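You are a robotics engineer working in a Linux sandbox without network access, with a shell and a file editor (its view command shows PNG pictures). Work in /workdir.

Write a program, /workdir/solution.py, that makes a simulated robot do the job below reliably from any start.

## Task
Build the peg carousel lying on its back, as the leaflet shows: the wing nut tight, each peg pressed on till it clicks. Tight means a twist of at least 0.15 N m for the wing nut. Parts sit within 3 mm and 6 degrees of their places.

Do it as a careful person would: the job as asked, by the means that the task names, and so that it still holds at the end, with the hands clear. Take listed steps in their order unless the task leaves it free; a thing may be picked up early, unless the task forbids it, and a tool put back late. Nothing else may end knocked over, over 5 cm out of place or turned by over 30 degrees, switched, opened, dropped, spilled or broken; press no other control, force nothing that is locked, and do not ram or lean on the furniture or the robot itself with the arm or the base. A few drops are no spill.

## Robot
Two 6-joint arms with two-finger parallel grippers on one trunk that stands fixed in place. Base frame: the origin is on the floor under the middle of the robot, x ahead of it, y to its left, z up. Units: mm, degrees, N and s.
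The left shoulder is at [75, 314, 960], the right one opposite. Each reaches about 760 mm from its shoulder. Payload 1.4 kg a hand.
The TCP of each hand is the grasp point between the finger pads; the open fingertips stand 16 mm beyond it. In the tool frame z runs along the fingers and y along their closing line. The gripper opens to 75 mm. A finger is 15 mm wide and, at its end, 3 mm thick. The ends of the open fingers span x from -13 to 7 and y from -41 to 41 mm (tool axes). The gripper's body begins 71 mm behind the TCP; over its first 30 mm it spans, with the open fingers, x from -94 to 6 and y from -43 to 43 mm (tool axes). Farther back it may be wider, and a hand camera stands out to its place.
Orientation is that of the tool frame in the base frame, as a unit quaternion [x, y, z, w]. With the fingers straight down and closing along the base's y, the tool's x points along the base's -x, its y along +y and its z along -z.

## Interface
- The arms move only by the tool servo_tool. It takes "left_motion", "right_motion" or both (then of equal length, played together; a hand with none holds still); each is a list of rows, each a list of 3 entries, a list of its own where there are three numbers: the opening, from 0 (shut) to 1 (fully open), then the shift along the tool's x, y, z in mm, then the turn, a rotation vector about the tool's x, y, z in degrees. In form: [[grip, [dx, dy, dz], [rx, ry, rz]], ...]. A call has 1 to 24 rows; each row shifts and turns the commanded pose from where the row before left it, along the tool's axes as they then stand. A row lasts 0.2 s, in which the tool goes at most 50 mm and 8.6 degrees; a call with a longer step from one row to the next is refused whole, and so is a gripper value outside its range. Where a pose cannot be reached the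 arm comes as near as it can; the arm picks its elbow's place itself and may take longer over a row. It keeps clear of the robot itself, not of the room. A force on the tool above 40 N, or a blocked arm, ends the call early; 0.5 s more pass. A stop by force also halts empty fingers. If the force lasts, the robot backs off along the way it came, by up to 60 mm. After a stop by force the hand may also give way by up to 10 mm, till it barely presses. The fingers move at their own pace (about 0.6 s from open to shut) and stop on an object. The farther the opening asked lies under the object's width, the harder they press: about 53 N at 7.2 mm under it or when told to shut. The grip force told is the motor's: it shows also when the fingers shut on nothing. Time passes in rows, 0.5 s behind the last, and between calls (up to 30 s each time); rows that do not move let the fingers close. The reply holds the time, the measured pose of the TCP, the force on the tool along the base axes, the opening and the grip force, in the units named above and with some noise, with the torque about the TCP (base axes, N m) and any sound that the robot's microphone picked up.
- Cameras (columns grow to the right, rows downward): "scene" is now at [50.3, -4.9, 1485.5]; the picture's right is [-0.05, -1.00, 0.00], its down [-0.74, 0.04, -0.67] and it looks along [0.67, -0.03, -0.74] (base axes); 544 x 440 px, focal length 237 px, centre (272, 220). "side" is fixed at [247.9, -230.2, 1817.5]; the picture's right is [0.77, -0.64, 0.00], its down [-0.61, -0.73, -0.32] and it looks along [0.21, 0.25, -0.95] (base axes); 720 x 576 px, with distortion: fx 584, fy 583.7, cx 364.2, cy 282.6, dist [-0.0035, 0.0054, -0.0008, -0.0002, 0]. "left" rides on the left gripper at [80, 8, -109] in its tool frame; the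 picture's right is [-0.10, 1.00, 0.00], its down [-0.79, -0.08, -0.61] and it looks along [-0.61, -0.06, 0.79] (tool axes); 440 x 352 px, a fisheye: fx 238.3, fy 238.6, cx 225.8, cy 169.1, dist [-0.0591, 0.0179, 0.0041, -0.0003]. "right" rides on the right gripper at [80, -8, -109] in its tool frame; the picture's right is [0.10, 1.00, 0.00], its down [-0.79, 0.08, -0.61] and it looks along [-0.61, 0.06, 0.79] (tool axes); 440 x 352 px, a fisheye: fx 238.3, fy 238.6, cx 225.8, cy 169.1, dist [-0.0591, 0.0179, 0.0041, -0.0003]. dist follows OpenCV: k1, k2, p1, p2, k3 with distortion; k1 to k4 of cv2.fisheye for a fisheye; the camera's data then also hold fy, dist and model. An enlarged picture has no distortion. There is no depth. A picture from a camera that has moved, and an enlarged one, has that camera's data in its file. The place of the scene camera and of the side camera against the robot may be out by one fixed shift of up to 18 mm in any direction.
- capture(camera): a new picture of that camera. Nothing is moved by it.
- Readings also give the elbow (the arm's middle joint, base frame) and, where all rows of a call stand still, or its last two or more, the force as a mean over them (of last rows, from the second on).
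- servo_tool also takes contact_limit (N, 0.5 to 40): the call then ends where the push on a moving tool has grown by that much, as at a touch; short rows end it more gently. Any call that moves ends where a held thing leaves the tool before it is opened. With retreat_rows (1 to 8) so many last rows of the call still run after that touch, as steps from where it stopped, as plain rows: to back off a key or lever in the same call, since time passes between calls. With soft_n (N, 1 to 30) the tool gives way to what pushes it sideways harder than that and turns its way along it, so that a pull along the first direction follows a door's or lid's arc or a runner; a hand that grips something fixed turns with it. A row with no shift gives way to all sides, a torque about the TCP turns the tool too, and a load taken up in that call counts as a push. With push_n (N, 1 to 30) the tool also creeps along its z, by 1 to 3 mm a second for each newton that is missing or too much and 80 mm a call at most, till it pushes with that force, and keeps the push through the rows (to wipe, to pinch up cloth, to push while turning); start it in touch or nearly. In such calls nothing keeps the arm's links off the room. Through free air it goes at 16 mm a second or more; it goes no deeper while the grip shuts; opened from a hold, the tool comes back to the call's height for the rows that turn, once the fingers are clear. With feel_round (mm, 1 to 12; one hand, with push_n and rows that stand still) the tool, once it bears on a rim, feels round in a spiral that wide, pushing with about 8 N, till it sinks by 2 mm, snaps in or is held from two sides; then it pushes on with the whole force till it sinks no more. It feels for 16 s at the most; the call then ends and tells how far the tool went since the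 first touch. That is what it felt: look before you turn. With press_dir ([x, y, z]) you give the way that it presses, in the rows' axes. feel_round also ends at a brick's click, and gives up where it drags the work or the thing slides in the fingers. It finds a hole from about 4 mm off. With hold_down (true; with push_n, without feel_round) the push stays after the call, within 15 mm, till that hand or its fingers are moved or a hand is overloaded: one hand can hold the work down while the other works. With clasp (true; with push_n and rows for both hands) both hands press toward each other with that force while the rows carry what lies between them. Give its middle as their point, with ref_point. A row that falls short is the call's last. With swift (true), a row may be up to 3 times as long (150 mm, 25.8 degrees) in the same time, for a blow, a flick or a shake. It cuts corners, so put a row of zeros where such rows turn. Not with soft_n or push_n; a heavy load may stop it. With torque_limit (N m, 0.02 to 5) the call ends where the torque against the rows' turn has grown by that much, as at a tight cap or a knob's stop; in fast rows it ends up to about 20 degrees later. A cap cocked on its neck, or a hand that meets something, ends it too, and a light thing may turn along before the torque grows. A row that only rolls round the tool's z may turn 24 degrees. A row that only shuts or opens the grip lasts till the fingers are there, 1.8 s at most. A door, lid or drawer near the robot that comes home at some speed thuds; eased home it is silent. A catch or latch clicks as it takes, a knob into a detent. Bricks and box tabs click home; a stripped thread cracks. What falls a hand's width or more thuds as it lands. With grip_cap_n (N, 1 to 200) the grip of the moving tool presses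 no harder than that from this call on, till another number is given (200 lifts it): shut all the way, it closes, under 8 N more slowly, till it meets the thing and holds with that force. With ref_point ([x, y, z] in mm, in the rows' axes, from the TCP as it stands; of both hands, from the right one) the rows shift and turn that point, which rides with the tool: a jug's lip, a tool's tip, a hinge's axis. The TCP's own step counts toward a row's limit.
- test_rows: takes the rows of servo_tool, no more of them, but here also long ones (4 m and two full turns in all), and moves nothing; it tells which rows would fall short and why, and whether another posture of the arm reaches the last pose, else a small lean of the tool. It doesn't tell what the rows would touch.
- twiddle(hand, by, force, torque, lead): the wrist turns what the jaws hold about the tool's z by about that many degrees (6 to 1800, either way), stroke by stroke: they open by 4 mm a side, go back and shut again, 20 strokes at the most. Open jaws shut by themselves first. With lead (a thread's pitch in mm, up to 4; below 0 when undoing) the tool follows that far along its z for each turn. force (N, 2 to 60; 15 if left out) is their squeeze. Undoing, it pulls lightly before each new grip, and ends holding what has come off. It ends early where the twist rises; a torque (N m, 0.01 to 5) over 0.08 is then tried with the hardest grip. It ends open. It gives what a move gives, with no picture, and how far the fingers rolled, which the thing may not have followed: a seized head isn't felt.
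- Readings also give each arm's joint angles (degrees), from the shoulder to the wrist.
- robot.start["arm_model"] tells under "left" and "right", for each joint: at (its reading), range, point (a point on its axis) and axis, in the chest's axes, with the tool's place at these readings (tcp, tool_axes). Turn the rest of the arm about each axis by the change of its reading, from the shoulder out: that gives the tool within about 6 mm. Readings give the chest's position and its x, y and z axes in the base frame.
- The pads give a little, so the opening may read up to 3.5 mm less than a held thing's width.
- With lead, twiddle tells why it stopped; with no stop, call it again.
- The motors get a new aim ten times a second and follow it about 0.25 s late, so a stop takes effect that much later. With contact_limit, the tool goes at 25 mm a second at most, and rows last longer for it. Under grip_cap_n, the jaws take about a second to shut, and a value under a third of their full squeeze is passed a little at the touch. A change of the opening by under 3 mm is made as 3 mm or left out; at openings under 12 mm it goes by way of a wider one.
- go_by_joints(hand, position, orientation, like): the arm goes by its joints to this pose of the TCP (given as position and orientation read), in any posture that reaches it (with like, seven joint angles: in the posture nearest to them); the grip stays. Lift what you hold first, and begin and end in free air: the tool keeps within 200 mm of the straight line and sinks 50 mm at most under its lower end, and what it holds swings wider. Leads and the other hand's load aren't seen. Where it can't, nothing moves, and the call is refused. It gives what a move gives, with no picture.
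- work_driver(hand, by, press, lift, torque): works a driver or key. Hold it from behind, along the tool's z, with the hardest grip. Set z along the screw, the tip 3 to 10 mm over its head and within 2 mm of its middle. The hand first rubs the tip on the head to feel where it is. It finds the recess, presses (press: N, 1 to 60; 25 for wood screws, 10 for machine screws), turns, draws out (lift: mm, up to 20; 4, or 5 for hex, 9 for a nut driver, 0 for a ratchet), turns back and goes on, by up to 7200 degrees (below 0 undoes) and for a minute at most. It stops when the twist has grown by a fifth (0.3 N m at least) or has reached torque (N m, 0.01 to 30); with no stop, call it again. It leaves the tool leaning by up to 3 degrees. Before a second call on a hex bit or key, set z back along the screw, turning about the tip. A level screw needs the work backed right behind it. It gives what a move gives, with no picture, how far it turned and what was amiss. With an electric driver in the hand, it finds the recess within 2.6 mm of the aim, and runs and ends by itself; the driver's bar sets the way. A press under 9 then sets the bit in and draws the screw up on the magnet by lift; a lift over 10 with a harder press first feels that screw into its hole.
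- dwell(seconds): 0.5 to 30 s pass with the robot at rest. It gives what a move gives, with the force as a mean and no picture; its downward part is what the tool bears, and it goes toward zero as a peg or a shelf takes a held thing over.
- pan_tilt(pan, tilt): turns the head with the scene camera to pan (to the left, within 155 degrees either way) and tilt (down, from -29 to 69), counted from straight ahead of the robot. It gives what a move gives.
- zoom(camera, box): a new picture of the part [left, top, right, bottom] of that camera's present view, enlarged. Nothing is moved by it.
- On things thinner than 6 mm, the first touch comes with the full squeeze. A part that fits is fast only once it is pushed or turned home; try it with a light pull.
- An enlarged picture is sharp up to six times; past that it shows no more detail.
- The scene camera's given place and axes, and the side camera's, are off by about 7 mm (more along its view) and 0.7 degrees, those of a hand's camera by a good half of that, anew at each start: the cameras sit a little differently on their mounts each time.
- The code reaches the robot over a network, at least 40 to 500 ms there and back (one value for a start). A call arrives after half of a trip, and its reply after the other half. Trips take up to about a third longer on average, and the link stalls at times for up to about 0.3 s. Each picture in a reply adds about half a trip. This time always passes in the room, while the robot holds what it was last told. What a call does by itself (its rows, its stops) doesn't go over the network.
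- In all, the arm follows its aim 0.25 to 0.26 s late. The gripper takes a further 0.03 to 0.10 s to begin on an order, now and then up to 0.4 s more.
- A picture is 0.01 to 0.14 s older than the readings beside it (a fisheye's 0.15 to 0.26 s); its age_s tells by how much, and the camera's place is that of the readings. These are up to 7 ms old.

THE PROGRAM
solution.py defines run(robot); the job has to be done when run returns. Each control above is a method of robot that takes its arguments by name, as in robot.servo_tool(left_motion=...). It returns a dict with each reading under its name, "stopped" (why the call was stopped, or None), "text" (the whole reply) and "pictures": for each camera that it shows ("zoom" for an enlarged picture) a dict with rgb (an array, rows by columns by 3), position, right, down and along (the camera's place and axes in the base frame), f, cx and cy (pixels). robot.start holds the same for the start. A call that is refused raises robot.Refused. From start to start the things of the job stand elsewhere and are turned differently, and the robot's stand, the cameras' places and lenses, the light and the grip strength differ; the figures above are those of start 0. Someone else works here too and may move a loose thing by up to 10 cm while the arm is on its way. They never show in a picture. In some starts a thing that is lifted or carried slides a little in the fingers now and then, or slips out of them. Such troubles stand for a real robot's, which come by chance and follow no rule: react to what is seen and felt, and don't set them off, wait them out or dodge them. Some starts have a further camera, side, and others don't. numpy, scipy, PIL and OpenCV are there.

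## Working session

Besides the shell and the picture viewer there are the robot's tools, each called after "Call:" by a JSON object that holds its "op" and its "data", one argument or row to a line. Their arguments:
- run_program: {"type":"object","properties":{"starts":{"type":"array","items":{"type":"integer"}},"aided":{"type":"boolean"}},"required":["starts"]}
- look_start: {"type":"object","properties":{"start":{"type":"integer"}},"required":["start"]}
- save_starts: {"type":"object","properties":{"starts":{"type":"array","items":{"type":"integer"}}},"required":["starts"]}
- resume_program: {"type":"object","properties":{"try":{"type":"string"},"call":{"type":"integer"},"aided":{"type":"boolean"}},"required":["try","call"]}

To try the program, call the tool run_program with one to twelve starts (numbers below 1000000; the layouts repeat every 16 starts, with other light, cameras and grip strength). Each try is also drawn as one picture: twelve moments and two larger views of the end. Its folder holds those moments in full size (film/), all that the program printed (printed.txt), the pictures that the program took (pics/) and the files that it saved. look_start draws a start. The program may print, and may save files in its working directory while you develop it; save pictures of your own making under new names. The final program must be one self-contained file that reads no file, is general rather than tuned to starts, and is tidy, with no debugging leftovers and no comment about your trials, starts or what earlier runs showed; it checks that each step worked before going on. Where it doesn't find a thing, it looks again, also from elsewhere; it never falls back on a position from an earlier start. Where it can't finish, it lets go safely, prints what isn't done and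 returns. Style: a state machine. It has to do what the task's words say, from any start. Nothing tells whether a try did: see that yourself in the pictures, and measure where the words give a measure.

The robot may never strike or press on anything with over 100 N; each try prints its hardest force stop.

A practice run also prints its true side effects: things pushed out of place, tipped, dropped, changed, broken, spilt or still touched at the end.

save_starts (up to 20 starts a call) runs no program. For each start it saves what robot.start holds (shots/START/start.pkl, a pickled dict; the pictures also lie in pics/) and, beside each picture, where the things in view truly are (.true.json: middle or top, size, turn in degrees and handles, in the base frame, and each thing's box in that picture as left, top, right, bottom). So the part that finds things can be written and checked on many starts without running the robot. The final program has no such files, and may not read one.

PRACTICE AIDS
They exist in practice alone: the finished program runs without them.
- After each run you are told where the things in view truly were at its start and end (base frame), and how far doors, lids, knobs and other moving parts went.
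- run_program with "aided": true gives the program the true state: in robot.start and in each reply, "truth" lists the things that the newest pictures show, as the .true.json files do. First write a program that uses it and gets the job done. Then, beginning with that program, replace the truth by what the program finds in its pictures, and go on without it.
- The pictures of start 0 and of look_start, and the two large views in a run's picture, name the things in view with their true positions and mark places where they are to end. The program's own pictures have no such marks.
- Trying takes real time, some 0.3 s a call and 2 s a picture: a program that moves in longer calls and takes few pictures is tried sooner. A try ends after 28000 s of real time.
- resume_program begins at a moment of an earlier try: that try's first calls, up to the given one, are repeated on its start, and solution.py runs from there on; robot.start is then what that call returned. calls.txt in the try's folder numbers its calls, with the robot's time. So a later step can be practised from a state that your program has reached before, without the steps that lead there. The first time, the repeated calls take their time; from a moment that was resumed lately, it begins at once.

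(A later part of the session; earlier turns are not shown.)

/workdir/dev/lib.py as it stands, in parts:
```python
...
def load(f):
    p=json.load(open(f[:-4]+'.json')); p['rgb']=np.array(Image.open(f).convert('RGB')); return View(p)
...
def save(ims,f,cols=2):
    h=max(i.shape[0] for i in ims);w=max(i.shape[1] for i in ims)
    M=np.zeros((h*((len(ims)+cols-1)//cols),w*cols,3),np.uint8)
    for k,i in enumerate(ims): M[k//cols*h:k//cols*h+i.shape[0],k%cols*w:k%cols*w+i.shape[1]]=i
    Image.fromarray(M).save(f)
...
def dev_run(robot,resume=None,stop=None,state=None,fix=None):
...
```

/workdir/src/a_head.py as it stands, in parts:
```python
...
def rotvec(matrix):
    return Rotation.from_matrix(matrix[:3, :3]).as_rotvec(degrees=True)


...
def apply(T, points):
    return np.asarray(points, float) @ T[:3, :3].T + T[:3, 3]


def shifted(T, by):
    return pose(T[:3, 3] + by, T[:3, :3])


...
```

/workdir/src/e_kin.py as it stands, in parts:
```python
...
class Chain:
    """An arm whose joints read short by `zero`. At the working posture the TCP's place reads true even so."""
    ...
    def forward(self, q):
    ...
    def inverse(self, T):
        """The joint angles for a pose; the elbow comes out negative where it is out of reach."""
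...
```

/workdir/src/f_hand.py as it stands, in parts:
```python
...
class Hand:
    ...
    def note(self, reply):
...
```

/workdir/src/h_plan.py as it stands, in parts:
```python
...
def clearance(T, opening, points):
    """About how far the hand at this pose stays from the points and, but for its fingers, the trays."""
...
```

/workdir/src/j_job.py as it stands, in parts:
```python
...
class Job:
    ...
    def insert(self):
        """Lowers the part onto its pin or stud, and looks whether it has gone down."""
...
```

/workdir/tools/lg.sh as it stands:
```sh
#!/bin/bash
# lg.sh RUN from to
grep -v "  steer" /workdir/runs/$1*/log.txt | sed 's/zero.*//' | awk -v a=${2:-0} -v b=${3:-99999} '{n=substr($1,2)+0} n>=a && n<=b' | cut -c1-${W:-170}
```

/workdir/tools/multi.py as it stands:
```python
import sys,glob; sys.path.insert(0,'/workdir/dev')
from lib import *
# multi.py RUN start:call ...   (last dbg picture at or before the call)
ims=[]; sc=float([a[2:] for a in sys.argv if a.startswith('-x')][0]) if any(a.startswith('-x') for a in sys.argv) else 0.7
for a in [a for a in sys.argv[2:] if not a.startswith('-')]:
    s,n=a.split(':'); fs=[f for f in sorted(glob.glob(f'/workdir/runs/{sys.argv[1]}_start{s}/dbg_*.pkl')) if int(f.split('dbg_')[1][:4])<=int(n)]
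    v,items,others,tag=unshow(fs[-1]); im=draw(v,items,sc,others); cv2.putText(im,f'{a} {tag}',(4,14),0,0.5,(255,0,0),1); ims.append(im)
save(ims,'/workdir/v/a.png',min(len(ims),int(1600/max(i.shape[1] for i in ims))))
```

```bash
cd /workdir && awk '{n=substr($1,2)+0} (n>=85 && n<=101) || (n>=335 && n<=350)|| (n>=367 && n<=383)' runs/033_start54/log.txt | grep steer | cut -c1-120; python - <<'EOF'
import sys,glob,re; sys.path.insert(0,'dev')
import numpy as np, collections
for d in sorted(glob.glob('runs/033_*')):
    runs=[];c=0
    for l in open(d+'/log.txt'):
        if '  steer' in l: c+=1
        elif c: runs.append(c);c=0
    runs=np.array(runs); print(d,len(runs),runs.mean().round(1),(runs>=14).sum(),(runs>=9).sum())
EOF
cat tools/calls.py; python tools/calls.py 033_start54 85 100
```

```text
[85]   steer [-0.7  1.   0.2] -0.05 0.57 [ 0.3 -0.1  0. ]
[86]   steer [ 1.5 -1.5  0.8] -0.07 0.50 [-0.4  0.1  0. ]
[87]   steer [ 0.9 -1.   2.9] -0.31 0.42 [-0.   0.1  0. ]
[88]   steer [ 2.5 -0.8  4.5] -0.55 0.31 [-0.1 -0.2  0. ]
[89]   steer [0.5 1.2 1.6] -0.25 0.46 [ 0.3 -0.4  0. ]
[90]   steer [-0.1  0.6  1.4] -0.18 0.19 [ 0.3 -0.1  0. ]
[91]   steer [ 0.4 -0.9  3. ] -0.32 0.25 [0.1 0.2 0. ]
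[92]   steer [0.7 1.3 2. ] -0.30 0.41 [ 0.3 -0.5  0. ]
[93]   steer [ 4.2 -0.9  7.4] -0.93 0.61 [-0.1 -0.5  0. ]
[94]   steer [-2.6  2.8 -3.5] 0.34 0.37 [ 0.5 -0.3  0. ]
[95]   steer [ 1.6 -0.3  0.9] -0.13 0.21 [-0.2 -0.2  0. ]
[96]   steer [-0.7  0.5 -0.7] 0.08 0.22 [ 0.1 -0.   0. ]
[97]   steer [ 3.3 -1.6  2.9] -0.36 0.26 [-0.5 -0.2  0. ]
[98]   steer [ 1.6 -0.5  2.1] -0.27 0.27 [-0.1 -0.2  0. ]
[335]   steer [ 1.1 -0.3 -0.2] 0.05 0.54 [-0.3 -0.2 -0. ]
[336]   steer [ 1.5 -1.6  0.8] -0.07 0.51 [-0.4 -0.  -0. ]
[337]   steer [ 1.5 -2.   1.9] -0.20 0.63 [-0.4  0.1 -0. ]
[338]   steer [ 1.1 -2.1  3.1] -0.34 0.79 [-0.2  0.2 -0. ]
[339]   steer [-3.5  1.1  0.8] -0.17 0.71 [ 0.9  0.6 -0. ]
[340]   steer [ 0.1 -1.1  1.8] -0.21 0.70 [-0.   0.2 -0. ]
[341]   steer [ 1.1 -0.9  1.7] -0.17 0.80 [-0.2 -0.1 -0. ]
[342]   steer [ 0.9 -1.1  1.8] -0.19 0.90 [-0.2  0.  -0. ]
[343]   steer [ 2.3 -2.3  3.9] -0.41 0.65 [-0.4 -0.  -0. ]
[344]   steer [ 1.5 -2.9  3.2] -0.36 0.54 [-0.4  0.3 -0. ]
[345]   steer [-3.4  1.7 -5.9] 0.59 0.67 [ 0.3  0.5 -0. ]
[346]   steer [-0.8  2.4 -2.4] 0.27 0.21 [ 0.3 -0.3 -0. ]
[347]   steer [ 0.9  0.7 -0.5] 0.09 0.13 [-0.1 -0.4 -0. ]
[348]   steer [ 0.5 -0.3 -0.5] 0.07 0.28 [-0.2 -0.1 -0. ]
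[367]   steer [-2.6  3.   0.4] -0.09 0.78 [0.7 0.1 0.9]
[368]   steer [-0.2  0.8  0.7] -0.08 0.78 [ 0.2 -0.1  0. ]
[369]   steer [ 0.8 -0.7  1.1] -0.12 0.79 [-0.1 -0.   0. ]
[370]   steer [ 0.  -0.2  1.6] -0.19 0.90 [0.1 0.  0. ]
[371]   steer [ 2.4 -2.1  4.3] -0.46 0.50 [-0.3 -0.1  0. ]
[372]   steer [ 3.5 -4.2  7.6] -0.83 0.05 [-0.5  0.1  0. ]
[373]   steer [ 1.7 -1.6 -3.1] 0.39 0.49 [-0.9 -0.1  0. ]
[374]   steer [ 2.6 -2.7  1.4] -0.11 0.44 [-0.8 -0.   0. ]
[375]   steer [ 1.1 -0.8  1.5] -0.16 0.56 [-0.2 -0.1  0. ]
[376]   steer [ 1.9 -3.5  4. ] -0.44 0.69 [-0.5  0.3  0. ]
[377]   steer [-0.6 -1.8  2.3] -0.30 0.27 [0.1 0.5 0. ]
[378]   steer [ 0.6 -3.6  3.3] -0.40 0.41 [-0.3  0.6  0. ]
[379]   steer [ 0.4 -2.7  4. ] -0.48 0.22 [-0.1  0.5  0. ]
[380]   steer [ 1.  -2.2  3.1] -0.35 0.12 [-0.2  0.2  0. ]
[383]   steer [-0.1 -0.2  3.7] -0.44 0.53 [ 0.4  0.1 -0. ]
runs/033_start48 21 4.5 1 1
runs/033_start50 89 4.1 0 4
runs/033_start51 66 5.2 6 16
runs/033_start52 9 5.0 0 0
runs/033_start53 74 5.2 7 12
runs/033_start54 97 5.5 10 16
runs/033_start55 51 4.1 1 3
runs/033_start56 64 4.8 2 6
runs/033_start58 67 5.3 6 8
runs/033_start60 63 7.0 15 19
runs/033_start61 51 3.9 1 1
runs/033_start63 65 5.5 5 9
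import pickle,sys,glob,numpy as np
np.set_printoptions(precision=2,suppress=True,linewidth=200,sign=' ',floatmode='fixed')
C=pickle.load(open(glob.glob(f'/workdir/runs/{sys.argv[1]}*/calls.pkl')[0],'rb')); lo,hi=int(sys.argv[2]),int(sys.argv[3]); prev={}
for n,side,j,a,F,M,w,z in C:
    if lo<=n<=hi and side in prev: print(n,side[0],'ask',a-prev[side],'off',j-a,'F',F.round(1).tolist())
    prev[side]=j
86 l ask [ 0.00  0.00 -0.00  0.29 -0.13 -0.00] off [ 0.02 -0.05  0.16  0.27 -0.07  0.03] F [-2.6, 1.6, -0.2]
87 l ask [ 0.00  0.00 -0.00 -0.40  0.13 -0.00] off [ 0.02  0.11  0.29 -0.21 -0.03  0.02] F [3.2, -1.9, -0.1]
88 l ask [ 0.00 -0.38  0.28 -0.30  0.51 -0.00] off [ 0.04  0.17  0.67 -0.33 -0.04 -0.06] F [6.5, -3.7, -1.2]
89 l ask [ 0.00 -0.17 -0.67  0.33  0.00 -0.00] off [-0.06  0.19 -0.02 -0.18 -0.01  0.03] F [-1.0, 0.5, -0.6]
90 l ask [ 0.16 -0.19 -0.00  0.00  0.00 -0.00] off [-0.06  0.16  0.01  0.02  0.00 -0.06] F [4.5, -4.0, -0.5]
91 l ask [ 0.00 -0.00  0.00  0.26 -0.12 -0.00] off [-0.03 -0.02  0.30 -0.32 -0.23  0.04] F [0.0, 0.7, 0.0]
92 l ask [ 0.00  0.00 -0.28  0.00  0.41 -0.00] off [-0.05  0.05  0.10 -0.03  0.05 -0.12] F [5.2, -4.0, 0.1]
93 l ask [ 0.00 -0.18 -0.00  0.00  0.00 -0.00] off [-0.03  0.06  1.49 -0.75 -0.04 -0.03] F [1.9, -0.8, -0.6]
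94 l ask [ 0.18 -0.00 -1.59  0.99  0.00 -0.00] off [-0.09 -0.01 -0.89  0.21 -0.02  0.17] F [3.5, -1.7, 0.7]
95 l ask [ 0.00 -0.00  0.89  0.00  0.00 -0.00] off [ 0.02  0.05 -0.01  0.10  0.01 -0.07] F [-5.6, 3.9, -0.1]
96 l ask [ 0.00  0.00 -0.00 -0.21 -0.21 -0.00] off [ 0.02 -0.03 -0.36  0.13  0.05  0.01] F [4.2, -3.0, 0.4]
97 l ask [ 0.00  0.00 -0.00  0.13  0.00 -0.00] off [-0.04  0.15  0.55  0.10  0.06  0.03] F [-3.3, 2.0, -1.0]
98 l ask [ 0.00 -0.22  0.00 -0.46  0.00 -0.00] off [-0.00  0.12  0.04  0.02 -0.01  0.09] F [-2.3, 2.2, 0.2]
99 l ask [ 0.00  0.00 -0.22  0.00  0.00 -0.00] off [-0.00 -0.20 -0.07 -0.18 -0.06 -0.16] F [5.1, -3.9, 0.4]
```

```bash
cd /workdir && cat > /tmp/an.py <<'EOF'
import sys,glob,re,pickle
import numpy as np
np.set_printoptions(precision=2,suppress=True,linewidth=200,sign=' ',floatmode='fixed')
for d in sorted(glob.glob('runs/033_*')):
    st={int(l[1:l.index(']')])+1 for l in open(d+'/log.txt') if '  steer' in l}
    C=pickle.load(open(d+'/calls.pkl','rb')); prev={}; R={'left':[],'right':[]}
    for n,side,j,a,F,M,w,z in C:
        if n in st and side in prev and np.abs(a-prev[side]).max()<3: R[side].append(np.r_[a-prev[side],j-a,j])
        prev[side]=j
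    for side in R:
        A=np.array(R[side])
        if len(A)<20: continue
        z=np.abs(A[:,:6])<0.01
        print(d[-2:],side[0],len(A),'still mean',np.array([A[z[:,k],6+k].mean() for k in range(5)]),'sd',np.array([A[z[:,k],6+k].std() for k in range(5)]),'moved sd',np.array([A[~z[:,k],6+k].std() for k in range(5)]))
EOF
python /tmp/an.py; python tools/calls.py 033_start54 336 350;  python tools/calls.py 033_start54 368 381
```

```text
48 l 80 still mean [-0.01 -0.04  0.05 -0.06 -0.02] sd [ 0.06  0.13  0.25  0.21  0.06] moved sd [ 0.12  0.41  0.36  0.29  0.17]
50 l 75 still mean [-0.00  0.00  0.02 -0.08  0.01] sd [ 0.04  0.10  0.26  0.09  0.07] moved sd [ 0.08  0.23  0.42  0.30  0.12]
50 r 229 still mean [ 0.00 -0.00  0.01  0.00  0.00] sd [ 0.06  0.08  0.14  0.13  0.06] moved sd [ 0.09  0.22  0.26  0.24  0.13]
51 l 61 still mean [ 0.02 -0.02  0.02  0.04 -0.00] sd [ 0.05  0.12  0.21  0.14  0.07] moved sd [ 0.11  0.23  0.35  0.29  0.13]
51 r 216 still mean [ 0.00 -0.00  0.01  0.04 -0.00] sd [ 0.05  0.14  0.62  0.45  0.06] moved sd [ 0.09  0.66  0.97  0.51  0.20]
52 l 34 still mean [ 0.00 -0.03  0.09 -0.00  0.00] sd [ 0.05  0.14  0.29  0.27  0.04] moved sd [ 0.08  0.18  0.10  0.26  0.17]
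53 l 110 still mean [ 0.00  0.01  0.02  0.02 -0.00] sd [ 0.06  0.11  0.29  0.17  0.07] moved sd [ 0.09  0.31  0.54  0.37  0.26]
53 r 221 still mean [-0.01  0.01  0.02  0.18  0.00] sd [ 0.05  0.18  0.39  0.65  0.06] moved sd [ 0.10  0.47  1.22  0.44  0.13]
54 l 271 still mean [ 0.00  0.00  0.07 -0.03  0.01] sd [ 0.05  0.13  0.39  0.31  0.07] moved sd [ 0.11  0.43  0.66  0.35  0.16]
54 r 210 still mean [-0.00 -0.00  0.03  0.00 -0.01] sd [ 0.06  0.11  0.28  0.16  0.07] moved sd [ 0.10  0.32  0.58  0.32  0.12]
55 l 81 still mean [ 0.01 -0.00  0.04  0.04  0.01] sd [ 0.05  0.12  0.26  0.10  0.07] moved sd [ 0.09  0.15  0.28  0.29  0.13]
55 r 99 still mean [ 0.01  0.01 -0.02  0.01  0.01] sd [ 0.09  0.06  0.09  0.10  0.06] moved sd [ 0.11  0.18  0.22  0.20  0.12]
56 l 65 still mean [ 0.00 -0.00  0.01 -0.01  0.01] sd [ 0.06  0.07  0.12  0.11  0.06] moved sd [ 0.08  0.29  0.29  0.19  0.14]
56 r 199 still mean [-0.00  0.00  0.02 -0.01 -0.01] sd [ 0.07  0.10  0.27  0.17  0.07] moved sd [ 0.09  0.30  0.45  0.26  0.12]
58 l 72 still mean [-0.02  0.02  0.01 -0.03  0.01] sd [ 0.07  0.06  0.14  0.16  0.06] moved sd [ 0.15  0.24  0.24  0.27  0.12]
58 r 242 still mean [ 0.00  0.00 -0.00  0.02  0.00] sd [ 0.07  0.06  0.17  0.15  0.06] moved sd [ 0.13  0.66  0.39  0.69  0.57]
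60 l 135 still mean [ 0.02 -0.01  0.03 -0.02 -0.01] sd [ 0.05  0.10  0.25  0.12  0.07] moved sd [ 0.12  0.28  0.47  0.33  0.11]
60 r 285 still mean [ 0.03  0.00 -0.08  0.03  0.01] sd [ 0.10  0.06  0.19  0.18  0.07] moved sd [ 0.18  0.71  0.43  0.32  0.71]
61 l 57 still mean [-0.03 -0.00  0.01 -0.08  0.02] sd [ 0.06  0.06  0.12  0.07  0.05] moved sd [ 0.09  0.14  0.18  0.22  0.10]
61 r 110 still mean [ 0.01 -0.00 -0.00  0.00 -0.00] sd [ 0.05  0.08  0.11  0.09  0.06] moved sd [ 0.07  0.25  0.26  0.28  0.09]
63 l 105 still mean [-0.02 -0.02  0.06  0.02  0.01] sd [ 0.06  0.14  0.27  0.19  0.06] moved sd [ 0.17  0.33  0.47  0.34  0.18]
63 r 201 still mean [ 0.00 -0.01  0.01 -0.01 -0.00] sd [ 0.07  0.06  0.10  0.09  0.06] moved sd [ 0.10  0.36  0.32  0.62  0.42]
336 l ask [ 0.00  0.00 -0.00 -0.26 -0.19 -0.00] off [-0.03  0.04  0.16  0.33 -0.09 -0.07] F [-0.2, 0.1, -0.3]
337 l ask [-0.00  0.00  0.00 -0.44 -0.00 -0.00] off [ 0.02 -0.02  0.29  0.15  0.01  0.03] F [1.8, -2.6, -0.3]
338 l ask [ 0.00  0.00 -0.00 -0.39 -0.00 -0.00] off [ 0.03 -0.13  0.54 -0.19 -0.07 -0.06] F [3.2, -4.3, -1.0]
339 l ask [ 0.00  0.74 -2.19  1.59 -0.00 -0.00] off [ 0.11  0.43 -0.63 -0.45 -0.01  0.12] F [1.8, -2.4, 0.1]
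340 l ask [ 0.00 -0.00 -0.00  0.88  0.57 -0.00] off [-0.00  0.03  0.02 -0.01 -0.21 -0.00] F [-3.5, 3.9, -0.7]
341 l ask [-0.00 -0.00  0.00 -0.00  0.21 -0.00] off [ 0.03 -0.12  0.14  0.07  0.17 -0.01] F [-1.5, 3.6, -0.9]
342 l ask [ 0.00 -0.00  0.00 -0.18 -0.00 -0.00] off [ 0.03 -0.01  0.04  0.13  0.01  0.03] F [4.4, -5.4, -0.1]
343 l ask [ 0.00 -0.00  0.00 -0.16 -0.00 -0.00] off [-0.09  0.02  0.45  0.02 -0.19 -0.04] F [2.6, -2.4, 0.0]
344 l ask [-0.20 -0.36  0.00 -0.30 -0.68 -0.00] off [ 0.16  0.39 -0.16  0.41  0.25  0.11] F [2.5, -4.5, -0.1]
345 l ask [-0.16 -0.39  0.00 -0.41 -0.00 -0.47] off [ 0.21 -0.58  0.03 -0.30 -0.04  0.35] F [-6.5, 6.7, -0.5]
346 l ask [-0.21  0.58 -0.00  0.00 -0.00 -0.00] off [-0.08 -0.08 -0.23  0.19 -0.10 -0.03] F [2.8, -4.3, -0.3]
347 l ask [-0.00  0.00  0.34  0.00 -0.00 -0.00] off [ 0.03  0.05 -0.09  0.19  0.14  0.01] F [3.3, -4.8, 0.4]
348 l ask [-0.00 -0.00  0.00 -0.10 -0.37 -0.00] off [-0.04 -0.12  0.31 -0.07 -0.07 -0.02] F [-2.6, 3.7, -1.1]
349 l ask [-0.00  0.00 -0.00 -0.18 -0.00 -0.00] off [-0.01  0.03 -0.07  0.22 -0.00 -0.01] F [-2.9, 2.5, -0.9]
368 l ask [ 0.00 -0.00  0.00  0.72  0.09  0.89] off [ 0.02 -0.11  0.20 -0.36  0.16 -0.16] F [2.6, -2.3, 0.3]
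369 l ask [-0.00  0.00 -0.00  0.24 -0.13 -0.00] off [ 0.02 -0.03  0.13  0.05  0.07 -0.06] F [-1.4, 1.5, -1.2]
370 l ask [ 0.00  0.00 -0.00 -0.14 -0.00 -0.00] off [ 0.06  0.04  0.05 -0.16  0.13 -0.02] F [2.2, -2.5, -0.1]
371 l ask [ 0.00 -0.00  0.00  0.13 -0.00 -0.00] off [-0.11 -0.09  0.80 -0.38 -0.16  0.13] F [2.6, -4.1, -0.3]
372 l ask [-0.00 -0.87  0.91 -1.13 -0.51 -0.00] off [-0.13  0.77  0.10  0.50 -0.07 -0.16] F [6.2, -7.9, -1.9]
373 l ask [-0.00 -0.77  0.00 -0.50 -0.00 -0.00] off [-0.05 -1.19  1.56 -0.48 -0.03 -0.04] F [1.8, -2.6, 0.5]
374 l ask [ 0.00  1.19 -1.66  0.48 -0.00 -0.00] off [ 0.05 -0.59  1.45 -0.43  0.15  0.16] F [-3.3, 4.5, -0.2]
375 l ask [-0.00  0.00 -0.00 -0.76 -0.00 -0.00] off [-0.02 -0.14  0.40 -0.17 -0.02 -0.08] F [3.3, -2.0, 0.2]
376 l ask [ 0.00 -0.00  0.00 -0.16 -0.09 -0.00] off [ 0.03  0.11  0.35  0.18 -0.20  0.05] F [3.8, -5.0, -0.5]
377 l ask [ 0.00  0.62 -2.20  1.34 -0.00 -0.00] off [ 0.08  0.21  0.13 -0.11  0.01 -0.04] F [4.0, -4.8, 0.1]
378 l ask [-0.00 -0.21  0.00 -0.00 -0.00 -0.00] off [ 0.03 -0.04  0.70 -0.19 -0.03 -0.05] F [3.6, -4.6, -0.7]
379 l ask [-0.00 -0.00 -0.84  0.00 -0.00 -0.00] off [-0.04  0.32  0.35  0.18 -0.01 -0.05] F [1.3, -0.8, 0.0]
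380 l ask [-0.00 -0.29 -0.35 -0.00 -0.00 -0.00] off [-0.07  0.08  0.54 -0.08  0.09  0.09] F [2.9, -3.1, -0.6]
381 l ask [-0.00 -0.00 -0.54  0.00 -0.00 -0.00] off [ 0.00  0.13  0.38  0.03  0.00  0.00] F [3.6, -5.2, -0.6]
```

```bash
cd /workdir && cat > /tmp/an.py <<'EOF'
import sys,glob,re,pickle
import numpy as np
np.set_printoptions(precision=2,suppress=True,linewidth=200,sign=' ',floatmode='fixed')
R=[]
for d in sorted(glob.glob('runs/033_*')):
    st={int(l[1:l.index(']')])+1 for l in open(d+'/log.txt') if '  steer' in l}
    C=pickle.load(open(d+'/calls.pkl','rb')); prev={}
    for n,side,j,a,F,M,w,z in C:
        if n in st and side in prev and np.abs(a-prev[side]).max()<3: R.append(np.r_[a-prev[side],j-a,j,int(d[-2:]),n,w])
        prev[side]=j
R=np.array(R)
for name,col,bins in (('elbow',14,(0,25,32,40,50,60,75,90,140)),('shoulder',13,(0,30,40,50,55,60,65,70,90)),('wrist',15,(-80,30,50,60,70,80,90,105))):
  print(name)
  for lo,hi in zip(bins,bins[1:]):
    A=R[(R[:,col]>=lo)&(R[:,col]<hi)]
    if len(A)<10: continue
    z=(np.abs(A[:,1:3])<0.01).all(1)
    print(lo,hi,len(A),z.sum(),'still mean',A[z,7:10].mean(0),'sd',A[z,7:10].std(0),'moved mean',A[~z,7:10].mean(0),'sd',A[~z,7:10].std(0))
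for s,n in ((54,90),(54,340),(54,372),(60,0)):
    print(R[(R[:,18]==s)&(R[:,19]==n),12:18])
EOF
python /tmp/an.py; for s in 60 51 53; do python - <<EOF
c=0;out=[]
for l in open('/workdir/runs/033_start$s/log.txt'):
    if 'STATE' in l: st=l.split()[-1]
    if '  steer' in l: c+=1
    elif c:
        if c>=14: out.append(l.split()[0]+st)
        c=0
print($s,' '.join(out))
EOF
done
```

```text
elbow
0 25 211 66 still mean [ 0.02  0.01  0.03] sd [ 0.23  0.80  0.48] moved mean [-0.03 -0.21  0.23] sd [ 0.67  1.42  0.73]
25 32 340 203 still mean [-0.00  0.05  0.01] sd [ 0.14  0.33  0.30] moved mean [-0.04  0.08  0.02] sd [ 0.41  0.61  0.37]
32 40 512 291 still mean [-0.00  0.04  0.06] sd [ 0.11  0.30  0.29] moved mean [-0.05  0.12  0.01] sd [ 0.29  0.57  0.33]
40 50 261 155 still mean [-0.01  0.04  0.04] sd [ 0.10  0.20  0.29] moved mean [-0.02  0.06 -0.00] sd [ 0.24  0.36  0.26]
50 60 263 115 still mean [-0.01  0.01 -0.01] sd [ 0.07  0.15  0.21] moved mean [ 0.03  0.06  0.02] sd [ 0.27  0.26  0.24]
60 75 615 293 still mean [-0.00  0.01 -0.02] sd [ 0.07  0.13  0.20] moved mean [-0.24 -0.07  0.27] sd [ 0.54  0.32  0.58]
75 90 560 194 still mean [-0.00 -0.00 -0.00] sd [ 0.06  0.10  0.21] moved mean [-0.61 -0.15  0.07] sd [ 0.77  0.35  0.26]
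90 140 400 148 still mean [ 0.00 -0.00  0.06] sd [ 0.06  0.09  0.26] moved mean [-0.04 -0.04  0.19] sd [ 0.31  0.25  0.51]
shoulder
0 30 274 92 still mean [-0.00  0.00  0.05] sd [ 0.05  0.08  0.26] moved mean [-0.08 -0.08  0.22] sd [ 0.31  0.24  0.56]
30 40 633 233 still mean [-0.00  0.00  0.01] sd [ 0.06  0.10  0.23] moved mean [-0.55 -0.13  0.07] sd [ 0.77  0.35  0.27]
40 50 622 284 still mean [-0.00  0.01 -0.01] sd [ 0.07  0.13  0.20] moved mean [-0.22 -0.06  0.26] sd [ 0.54  0.30  0.57]
50 55 296 142 still mean [-0.01  0.01  0.00] sd [ 0.09  0.16  0.23] moved mean [ 0.01  0.05  0.04] sd [ 0.25  0.27  0.25]
55 60 204 110 still mean [ 0.00  0.01  0.00] sd [ 0.10  0.27  0.26] moved mean [ 0.04  0.05  0.05] sd [ 0.30  0.46  0.29]
60 65 306 189 still mean [ 0.00  0.05  0.04] sd [ 0.11  0.26  0.29] moved mean [-0.09  0.17 -0.05] sd [ 0.28  0.54  0.29]
65 70 641 346 still mean [-0.01  0.05  0.04] sd [ 0.13  0.32  0.30] moved mean [-0.08  0.01  0.11] sd [ 0.41  0.59  0.41]
70 90 186 69 still mean [ 0.04 -0.02  0.05] sd [ 0.22  0.76  0.47] moved mean [ 0.07 -0.11  0.10] sd [ 0.62  1.54  0.74]
wrist
30 50 263 109 still mean [-0.00  0.01  0.05] sd [ 0.06  0.11  0.29] moved mean [ 0.01 -0.00  0.06] sd [ 0.23  0.20  0.20]
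50 60 568 257 still mean [-0.00 -0.00  0.01] sd [ 0.08  0.15  0.24] moved mean [-0.04 -0.02  0.15] sd [ 0.30  0.26  0.43]
60 70 1331 587 still mean [-0.00  0.03  0.01] sd [ 0.09  0.22  0.24] moved mean [-0.41 -0.09  0.15] sd [ 0.69  0.43  0.48]
70 80 678 383 still mean [-0.00  0.02  0.03] sd [ 0.12  0.30  0.29] moved mean [-0.01  0.07  0.03] sd [ 0.30  0.48  0.31]
80 90 318 128 still mean [ 0.01  0.09  0.01] sd [ 0.17  0.48  0.33] moved mean [-0.06 -0.02  0.13] sd [ 0.59  1.18  0.63]
[[-34.58  69.32  29.39  79.99   1.01 -94.08]]
[[-47.85  68.92  30.22  67.77 -32.18 -68.96]]
[[-48.09  66.65  36.30  64.37 -32.36 -67.84]]
[]
60 [166]align [733]align [750]align [767]align [784]align [800]align [817]align [882]align [899]align [916]align [933]align [949]align [965]align [986]survey [1068]align
51 [815]align [837]put_back [893]align [910]align [931]align [947]align
53 [86]align [288]fetch [838]align [854]align [899]align [925]align [940]align
```

```bash
cd /workdir && W=150 tools/lg.sh 033_start60 690 770 | grep -v -E "held"; python tools/calls.py 033_start60 735 742; python - <<'EOF'
import pickle,numpy as np
np.set_printoptions(precision=1,suppress=True)
for s,ns in ((60,(166,740,900,1060)),(51,(810,900)),(53,(80,283,830,920))):
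  C=pickle.load(open(f'/workdir/runs/033_start{s}/calls.pkl','rb'))
  for n in ns:
    c=min(C,key=lambda c:abs(c[0]-n)); print(s,n,c[1],c[2])
EOF
```

```text
[690] reset [-0. -0.  0. -0. -0. -0.] 1175.20
[692] sight 0.61 415 raw [ 0.  -0.1 -0.2] now [-0.2  0. ] -0.27 
[692] STATE carry
[696] arm fit 0.71 160 [9.7 7. ] 2.44
[696] measure off [-8.1 -6.6 32.8] [ 0.6 -0.2 -2.6] base 740.00 [0. 0.] TRUE [ 3.7 -7.6 32.6] tilt 0 
[696] STATE align
[703] arm fit 0.65 57 [-0. -0.] 0.39
[703] measure off [ 0.5 -2.4 13.7] [-0.9 -0.2 -0.8] base 740.00 [0. 0.] TRUE [11.6 -1.5 13.6] tilt 1 
[703] landing [ 0.4 -0.4] [-0.3 -0.2 -0.8]
[703] STATE insert
[704] entered [-0.3  1.8  5.1] [-1.2 -1.6  1.2]
[706] arm fit 0.73 55 [-0.  -0.2] -0.05
[706] measure off [-0.4  1.9  5.5] [ 0.3 -0.3 -0.6] base 740.00 [0. 0.] TRUE [11.7  2.1  5.6] tilt 0 
[706] force [0.1 1.2 0.3]
[706] STATE press
[707] press 8 [-0.2  0.3  4.7] [ 3.4  6.8 -0.6]
[708] press 13 [-0.4 -0.7  9. ] [ 3.6  7.2 -1.2]
[709] press 17 [ 0.1  0.1 13.4] [ 3.7  7.6 -1.6]
[710] press 20 [ 0.8  1.6 16.7] [ 3.9  7.5 -2.1]
[711] press 23 [ 0.2  0.7 19.2] [ 3.5  7.6 -2.4]
[712] press 26 [-0.3  1.9 19.1] [ 3.5  7.6 -2.4]
[713] press 29 [ 0.2  1.9 20.1] [ 3.4  7.7 -2.4]
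[714] press 32 [ 2.2  2.1 20.5] [ 3.7  7.7 -2.5]
[716] arm fit 0.96 45 [-0.  -1.9] -0.61
[716] measure off [-4.7 -0.2 14.5] [-1.   1.2  0.1] base 740.00 [0. 0.] TRUE [ 7.5  0.4 13.6] tilt 2 
[716] STATE lift_off
[716] feel -5.15 arm height 734.85
[717] STATE align
[734] arm fit 0.66 195 [-12.2   2.5] 0.03
[734] measure off [  9.6 -12.6  24.1] [-2.4  1.3  0.3] base 734.85 [0. 0.] TRUE [ 11.6 -10.   19.6] tilt 3 
[734] landing [ 8.9 -5.5] [-0.2  1.5  0.4]
[751] arm fit 0.69 133 [15.3 -2.6] -0.08
[751] measure off [-16.8  -7.   24.7] [-2.5  1.3  0.8] base 734.85 [0. 0.] TRUE [ 1.2 -4.7 19.6] tilt 3 
[751] landing [-17.2   0.3] [-0.2  1.4  0.8]
[768] arm fit 0.63 188 [-16.1   2.4] 0.10
[768] measure off [11.9 -9.5 22. ] [-1.8  1.5  0.2] base 734.85 [0. 0.] TRUE [14.5 -7.  17.6] tilt 3 
[768] landing [11.3 -3.4] [0.  1.7 0.3]
735 r ask [-2.10 -0.15  1.40  0.14 -1.54 -1.74] off [ 0.62 -1.87 -0.83 -0.27  1.61  0.39] F [0.3, 1.5, -0.2]
736 r ask [-0.62  2.15  1.13 -0.31 -1.61  0.00] off [ 0.34 -0.50 -0.66 -0.16  1.62  0.06] F [0.1, 1.0, -2.3]
737 r ask [-0.34  0.50  0.66 -0.00 -1.62 -0.45] off [ 0.31 -0.82 -0.61  0.10  1.34 -0.05] F [1.5, 1.8, -2.7]
738 r ask [-0.31  0.82  0.61 -0.00 -1.34  0.00] off [ 0.31 -0.94 -0.55  0.05  1.34  0.00] F [0.8, 0.3, -2.2]
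739 r ask [-0.31  0.94  0.55 -0.00 -1.34  0.00] off [ 0.32 -0.98 -0.44 -0.07  1.34  0.01] F [0.1, 0.7, -2.6]
740 r ask [-0.32  0.98  0.44 -0.00 -1.34  0.00] off [ 0.30 -1.20 -0.02  0.05  1.28 -0.13] F [0.4, 0.3, -3.2]
741 r ask [-0.30  1.20  0.00 -0.00 -1.28  0.00] off [ 0.39 -1.05 -0.10 -0.19  1.37  0.09] F [1.6, 1.9, -1.9]
742 r ask [-0.39  1.05  0.00 -0.00 -1.37  0.00] off [ 0.35 -0.99 -0.12 -0.05  1.34 -0.05] F [1.4, 0.4, -2.4]
60 166 left [-35.6  63.2  40.2  74.3   1.  -63.8]
60 740 right [ 60.8  32.2  83.7  62.3   0.6 -87.1]
60 900 right [ 63.   32.5  83.4  61.8   0.8 -85.3]
60 1060 right [ 66.9  35.6  82.3  61.9  -1.1 -81. ]
51 810 right [23.7 67.9  8.  91.5 10.9 57.4]
51 900 right [24.7 73.4 12.6 86.  10.8 56.1]
53 80 left [-29.   66.8  34.8  76.    2.7 -78. ]
53 283 left [-4.3 70.3 29.5 65.5  8.5 79.9]
53 830 right [26.8 73.1  9.4 82.1  8.2 29.1]
53 920 right [ 40.4  75.2   9.8  81.9  -3.3 -10.2]
```

```bash
cd /workdir && ls runs/033_start60/film | tr '\n' ' '; sed -n '735,741p' runs/033_start60/calls.txt | cut -c1-300; W=150 tools/lg.sh 033_start60 660 696 | grep -E "plan|grasp|sight"; python tools/multi.py 033 60:696 60:734 60:751 60:899
```

```text
00_0s.png 01_54s.png 02_111s.png 03_178s.png 04_275s.png 05_431s.png 06_697s.png 07_869s.png 08_1076s.png 09_1260s.png 10_1498s.png 11_1713s.png 735 1232.3 s servo_tool
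736 1233.7 s servo_tool
737 1235.0 s servo_tool
738 1236.3 s servo_tool
739 1237.6 s servo_tool
740 1239.1 s servo_tool
741 1240.4 s servo_tool
[670] STATE plan
[670] plan peg [0.  0.8 1.6 0.  0.  0. ] [378.9 -35.8] 88.51 site [381. -30.] 51.68 edge 266.00
[675] sight 0.57 412 raw [ 8.  -3.4 -0.2] now [ 8.3 -3.2] -2.80 
[676] sight 0.73 176 raw [ 0.7  0.5 -0.3] now [0.7 0.5] 11.48 
[676] STATE plan
[676] plan peg [0.  1.2 2.9 0.1 0.  0. ] [387.9 -38.4] 85.71 site [381. -30.] 61.90 edge 266.00
[679] sight 0.95 147 raw [1.3 1.4 1.2] now [1.5 0.8] -1.95 
[679] grasp peg [ 415.4 -229.9] 0.00 [0. 0. 0.]
[681] sight 0.81 140 raw [ 0.8 -0.1 -0.5] now [ 0.9 -0.4] -0.62 
[687] grasp error [0.6 1.1 0.4] [-0.2  0.2 -0.1]
[692] sight 0.61 415 raw [ 0.  -0.1 -0.2] now [-0.2  0. ] -0.27 
```

View /workdir/v/a.png

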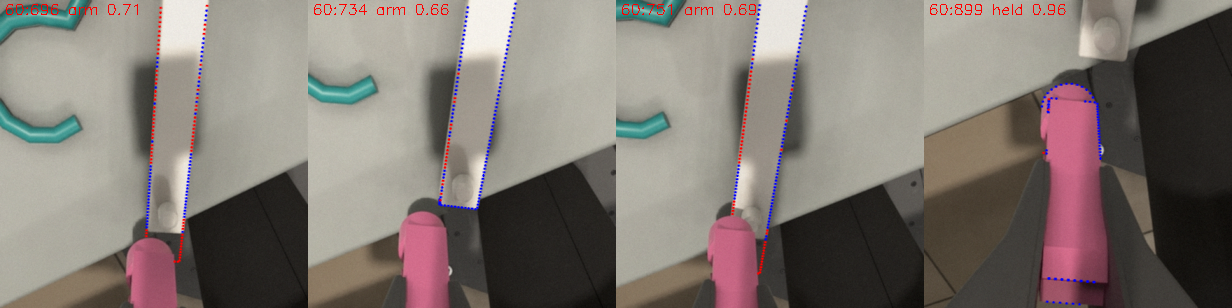

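```bash
cd /workdir && cat > /tmp/an2.py <<'EOF'
import sys; sys.path.insert(0,'/workdir/dev')
from lib import *
S=pickle.load(open('shots/12/start.pkl','rb')); ch=Chain(S['arm_model']['right']['point'][0])
C=pickle.load(open(f'/workdir/runs/033_start60/calls.pkl','rb'))
for n in (703,707,710,711,712,714,740,765,900,1060):
    c=min(C,key=lambda c:abs(c[0]-n))
    for nm,q in (('at',c[2]),('aim',c[3])):
        T=ch.forward(q); print(n,nm,T[:3,3],'x',(T[:3,0]*100).round(),'z',(T[:3,2]*100).round(),'cam',apply(T,(104,0,-117)),'body',apply(T,(-94,0,-80)),'clear %.0f'%clearance(T,12,TRUNK))
print(ch.base)
EOF
python /tmp/an2.py; ls dev; grep -rl test_rows dev runs/*/*.py 2>/dev/null | head; python - <<'EOF'
from PIL import Image
a=Image.open('/workdir/runs/033_start60/film/09_1260s.png'); print(a.size); a.save('/workdir/v/a.png')
EOF
```

```text
703 at [280.3  24.3 828.2] x [ 84. -54.  -1.] z [  -1.    1. -100.] cam [368.8 -33.5 943.6] body [201.8  73.8 909.6] clear 4
703 aim [280.3  23.9 828.3] x [ 84. -54.  -1.] z [  -1.    1. -100.] cam [368.8 -33.7 943.8] body [201.8  73.5 909.6] clear 5
707 at [274.7  19.4 814. ] x [ 84. -54.  -3.] z [  -4.   -1. -100.] cam [366.9 -35.2 928.2] body [198.6  70.9 896.4] clear 4
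707 aim [268.5  12.8 800.7] x [ 84. -54.  -4.] z [  -8.   -4. -100.] cam [364.7 -39.1 912.7] body [195.6  66.7 884.6] clear 4
710 at [274.2  19.2 812.5] x [ 84. -54.  -3.] z [  -4.   -1. -100.] cam [366.9 -35.1 926.3] body [198.5  70.9 895.2] clear 4
710 aim [251.1  -1.5 773.9] x [ 83. -55.  -9.] z [-16.  -8. -98.] cam [356.1 -48.7 879.9] body [185.6  56.8 860.7] clear -1
711 at [274.5  18.9 812.2] x [ 84. -54.  -3.] z [  -4.   -1. -100.] cam [367.1 -35.6 926. ] body [198.9  70.8 894.9] clear 4
711 aim [246.5  -5.4 767.6] x [ 83. -55. -10.] z [-18. -10. -98.] cam [353.7 -51.5 871.9] body [183.   54.2 855.1] clear -4
712 at [274.5  18.9 812.2] x [ 84. -54.  -3.] z [  -4.   -1. -100.] cam [367.1 -35.6 926. ] body [198.9  70.8 894.9] clear 4
712 aim [241.9  -9.4 761.4] x [ 83. -55. -11.] z [-20. -11. -97.] cam [351.2 -54.4 864.1] body [180.4  51.4 849.5] clear -7
714 at [274.2  18.9 812.1] x [ 84. -54.  -3.] z [  -4.   -1. -100.] cam [366.8 -35.6 925.9] body [198.6  70.8 894.8] clear 4
714 aim [232.6 -17.6 749.7] x [ 82. -56. -13.] z [-24. -13. -96.] cam [345.8 -60.8 848.8] body [175.   45.6 838.7] clear -13
740 at [291.6  20.8 833.2] x [ 85. -53.   1.] z [   3.    2. -100.] cam [376.8 -37.  951.1] body [209.9  68.9 912.3] clear 15
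740 aim [288.7  19.  824.3] x [ 84. -54.  -1.] z [  -0.    1. -100.] cam [377.  -38.6 940.1] body [209.7  68.3 905.4] clear 14
765 at [282.2  30.5 832.9] x [ 84. -54.   1.] z [   3.    2. -100.] cam [366.8 -27.5 951.1] body [200.9  79.6 911.7] clear 8
765 aim [276.4  28.  823.9] x [ 84. -54.  -1.] z [  -1.    1. -100.] cam [365.2 -28.5 939.8] body [197.6  77.7 904.9] clear 4
900 at [280.7  30.3 832.5] x [ 85. -53.   1.] z [   3.    3. -100.] cam [365.4 -27.9 950.6] body [198.3  77.6 911.4] clear 5
900 aim [277.2  26.5 821.6] x [ 85. -53.  -1.] z [  -1.    2. -100.] cam [365.8 -30.7 937.2] body [198.1  75.4 902.8] clear 2
1060 at [250.7  43.3 815.3] x [ 85. -53.  -2.] z [  -2.    1. -100.] cam [340.6 -13.3 930.3] body [172.4  92.5 897.1] clear -16
1060 aim [250.6  42.9 818.2] x [ 85. -53.  -2.] z [  -1.    1. -100.] cam [340.3 -14.  933.2] body [172.1  91.9 899.9] clear -16
[  60. -300.  960.]
__pycache__
base.py
cad.py
cal.py
exp.py
fitall.py
fitall2.py
fitfinger.py
fithub.py
lib.py
t_arm.py
t_arm2.py
t_cal.py
t_ekf.py
t_hub.py
t_kin.py
t_pegs.py
t_plan.py
t_stroke.py
t_survey.py
truth.py
runs/003_start0/solution.py
(640, 400)
```

View /workdir/v/a.png

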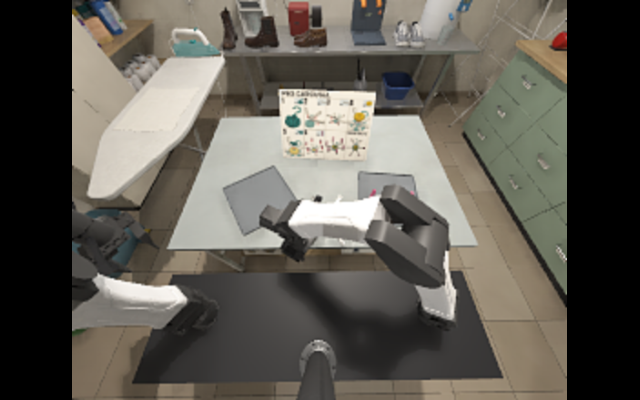

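```bash
cd /workdir && grep '!!' runs/033_start60/log.txt | cut -c1-250 | sort -k2 | uniq -f1 -c | head; ls runs/033_start60/ck_07* ; cat > solution.py <<'EOF'
import sys; sys.path.insert(0,'/workdir/dev')
from lib import *
def run(robot):
    def fix(job):
        h=job.hand
        r=h.note(robot.dwell(seconds=0.5)); print(r['text'])
        print('aim',h.aim[:3,3],'read',h.read[:3,3], h.nominal.inverse(h.aim)-h.joints)
        def test(T,tag):
            s=inv(h.aim)@T
            r=robot.test_rows(right_motion=[[0,s[:3,3].tolist(),rotvec(s).tolist()]]); print(tag,r['text'][:400])
        for d in ((0,0,0),(0,0,-10),(0,0,-25),(-10,0,0),(-25,0,0),(0,15,0),(0,40,0),(20,0,-25),(40,0,-25),(60,0,-25),(20,0,-60),(40,0,-60),(60,0,-60)):
            test(shifted(h.aim,d),d)
        raise SystemExit
    dev_run(robot,resume=('033_start60',717),fix=fix)
EOF
```

```text
runs/033_start60/ck_0703.pkl
runs/033_start60/ck_0706.pkl
runs/033_start60/ck_0716.pkl
runs/033_start60/ck_0717.pkl
```

Call:
{"op": "resume_program", "data": {
  "try": "033_start60",
  "call": 717,
  "aided": true
}}

```text
start 60: the program ran to its end; ended at 1214 s after 14 calls; force stops 0; side effects: pc peg0 is still touched; picture: runs/035_start60/film.png
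truly, at the start (base frame, mm): carousel hub middle [529.0, -46.0, 761.0], turned -88.0 degrees; carousel arm middle [412.0, 195.0, 758.0], turned -58.0 degrees; carousel arm middle [448.0, 217.0, 758.0], turned -58.0 degrees; carousel arm middle [485.0, 240.0, 758.0], turned -58.0 degrees; carousel arm middle [522.0, 262.0, 758.0], turned -58.0 degrees; carousel arm middle [558.0, 285.0, 758.0], turned -58.0 degrees; carousel arm middle [595.0, 307.0, 758.0], turned -58.0 degrees; locking disc middle [573.0, -270.0, 749.0], turned -96.0 degrees; swivel peg middle [417.0, -228.0, 781.0], turned -96.0 degrees; swivel peg middle [409.0, -303.0, 781.0], turned -96.0 degrees; swivel peg middle [401.0, -377.0, 781.0], turned -96.0 degrees; swivel peg middle [486.0, -235.0, 781.0], turned -96.0 degrees; swivel peg middle [478.0, -310.0, 781.0], turned -96.0 degrees; swivel peg middle [471.0, -385.0, 781.0], turned -96.0 degrees; wing nut middle [562.0, -374.0, 755.0], turned -96.0 degrees; peg tray middle [493.0, -312.0, 746.0], turned -96.0 degrees
truly, at the end (base frame, mm): carousel hub middle [373.0, -6.0, 761.0], turned 27.0 degrees; carousel arm middle [331.0, -3.0, 754.0], turned 149.0 degrees; carousel arm middle [391.0, 31.0, 754.0], turned 89.0 degrees; carousel arm middle [450.0, -6.0, 754.0], turned 30.0 degrees; carousel arm middle [449.0, -75.0, 754.0], turned -30.0 degrees; carousel arm middle [388.0, -108.0, 754.0], turned -90.0 degrees; carousel arm middle [329.0, -72.0, 754.0], turned -150.0 degrees; locking disc middle [390.0, -39.0, 763.0], turned 1.0 degrees; swivel peg middle [290.0, 29.0, 816.0], turned -31.0 degrees; swivel peg middle [408.0, -303.0, 781.0], turned -96.0 degrees; swivel peg middle [400.0, -377.0, 781.0], turned -96.0 degrees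; swivel peg middle [485.0, -235.0, 781.0], turned -96.0 degrees; swivel peg middle [478.0, -310.0, 781.0], turned -96.0 degrees; swivel peg middle [470.0, -385.0, 781.0], turned -96.0 degrees; wing nut middle [390.0, -39.0, 779.0], turned -137.0 degrees; arm tray middle [503.0, 251.0, 746.0], turned -58.0 degrees
clock: 1210.6
left_position: [188.7, 482.4, 940.7]
left_orientation: [-0.46, 0.888, 0.001, 0.0]
left_force: [-0.7, -0.3, -0.1]
left_mean force: [-0.04, -0.06, 0.21]
left_torque: [0.04, -0.01, -0.01]
left_width: 74.4
left_grip_force: 0.0
left_joint angles: [-54.7, -0.3, 0.0, 113.9, 66.4, 90.1, 0.1]
left_elbow: [70.9, 315.0, 1223.9]
right_position: [289.0, 25.5, 835.9]
right_orientation: [0.96, -0.279, 0.022, -0.015]
right_force: [-0.8, -1.2, -2.6]
right_mean force: [0.08, -1.23, -2.73]
right_torque: [0.06, 0.03, 0.0]
right_width: 11.0
right_grip_force: 55.6
right_joint angles: [62.1, 32.4, 0.0, 96.8, 48.7, 92.1, -85.5]
right_elbow: [136.2, -157.0, 1183.1]
chest position: [-0.1, 0.1, 960.0]
chest axes: [[1.0, 0.0, 0.0], [0.0, 1.0, 0.0], [0.0, 0.0, 1.0]]
head pan, tilt: [-0.1, 58.0]
aim [283.3  22.2 826.3] read [289.   25.5 835.9] [-0.1  1.1  0.3  0.3 -1.4  0.1]
(0, 0, 0) every row is in reach
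(0, 0, -10) every row is in reach
(0, 0, -25) every row is in reach
(-10, 0, 0) every row is in reach
(-25, 0, 0) every row is in reach
(0, 15, 0) every row is in reach
(0, 40, 0) every row is in reach
(20, 0, -25) every row is in reach
(40, 0, -25) every row is in reach
(60, 0, -25) every row is in reach
(20, 0, -60) every row is in reach
(40, 0, -60) every row is in reach
(60, 0, -60) every row is in reach
real 4 s, cpu 1 s
```

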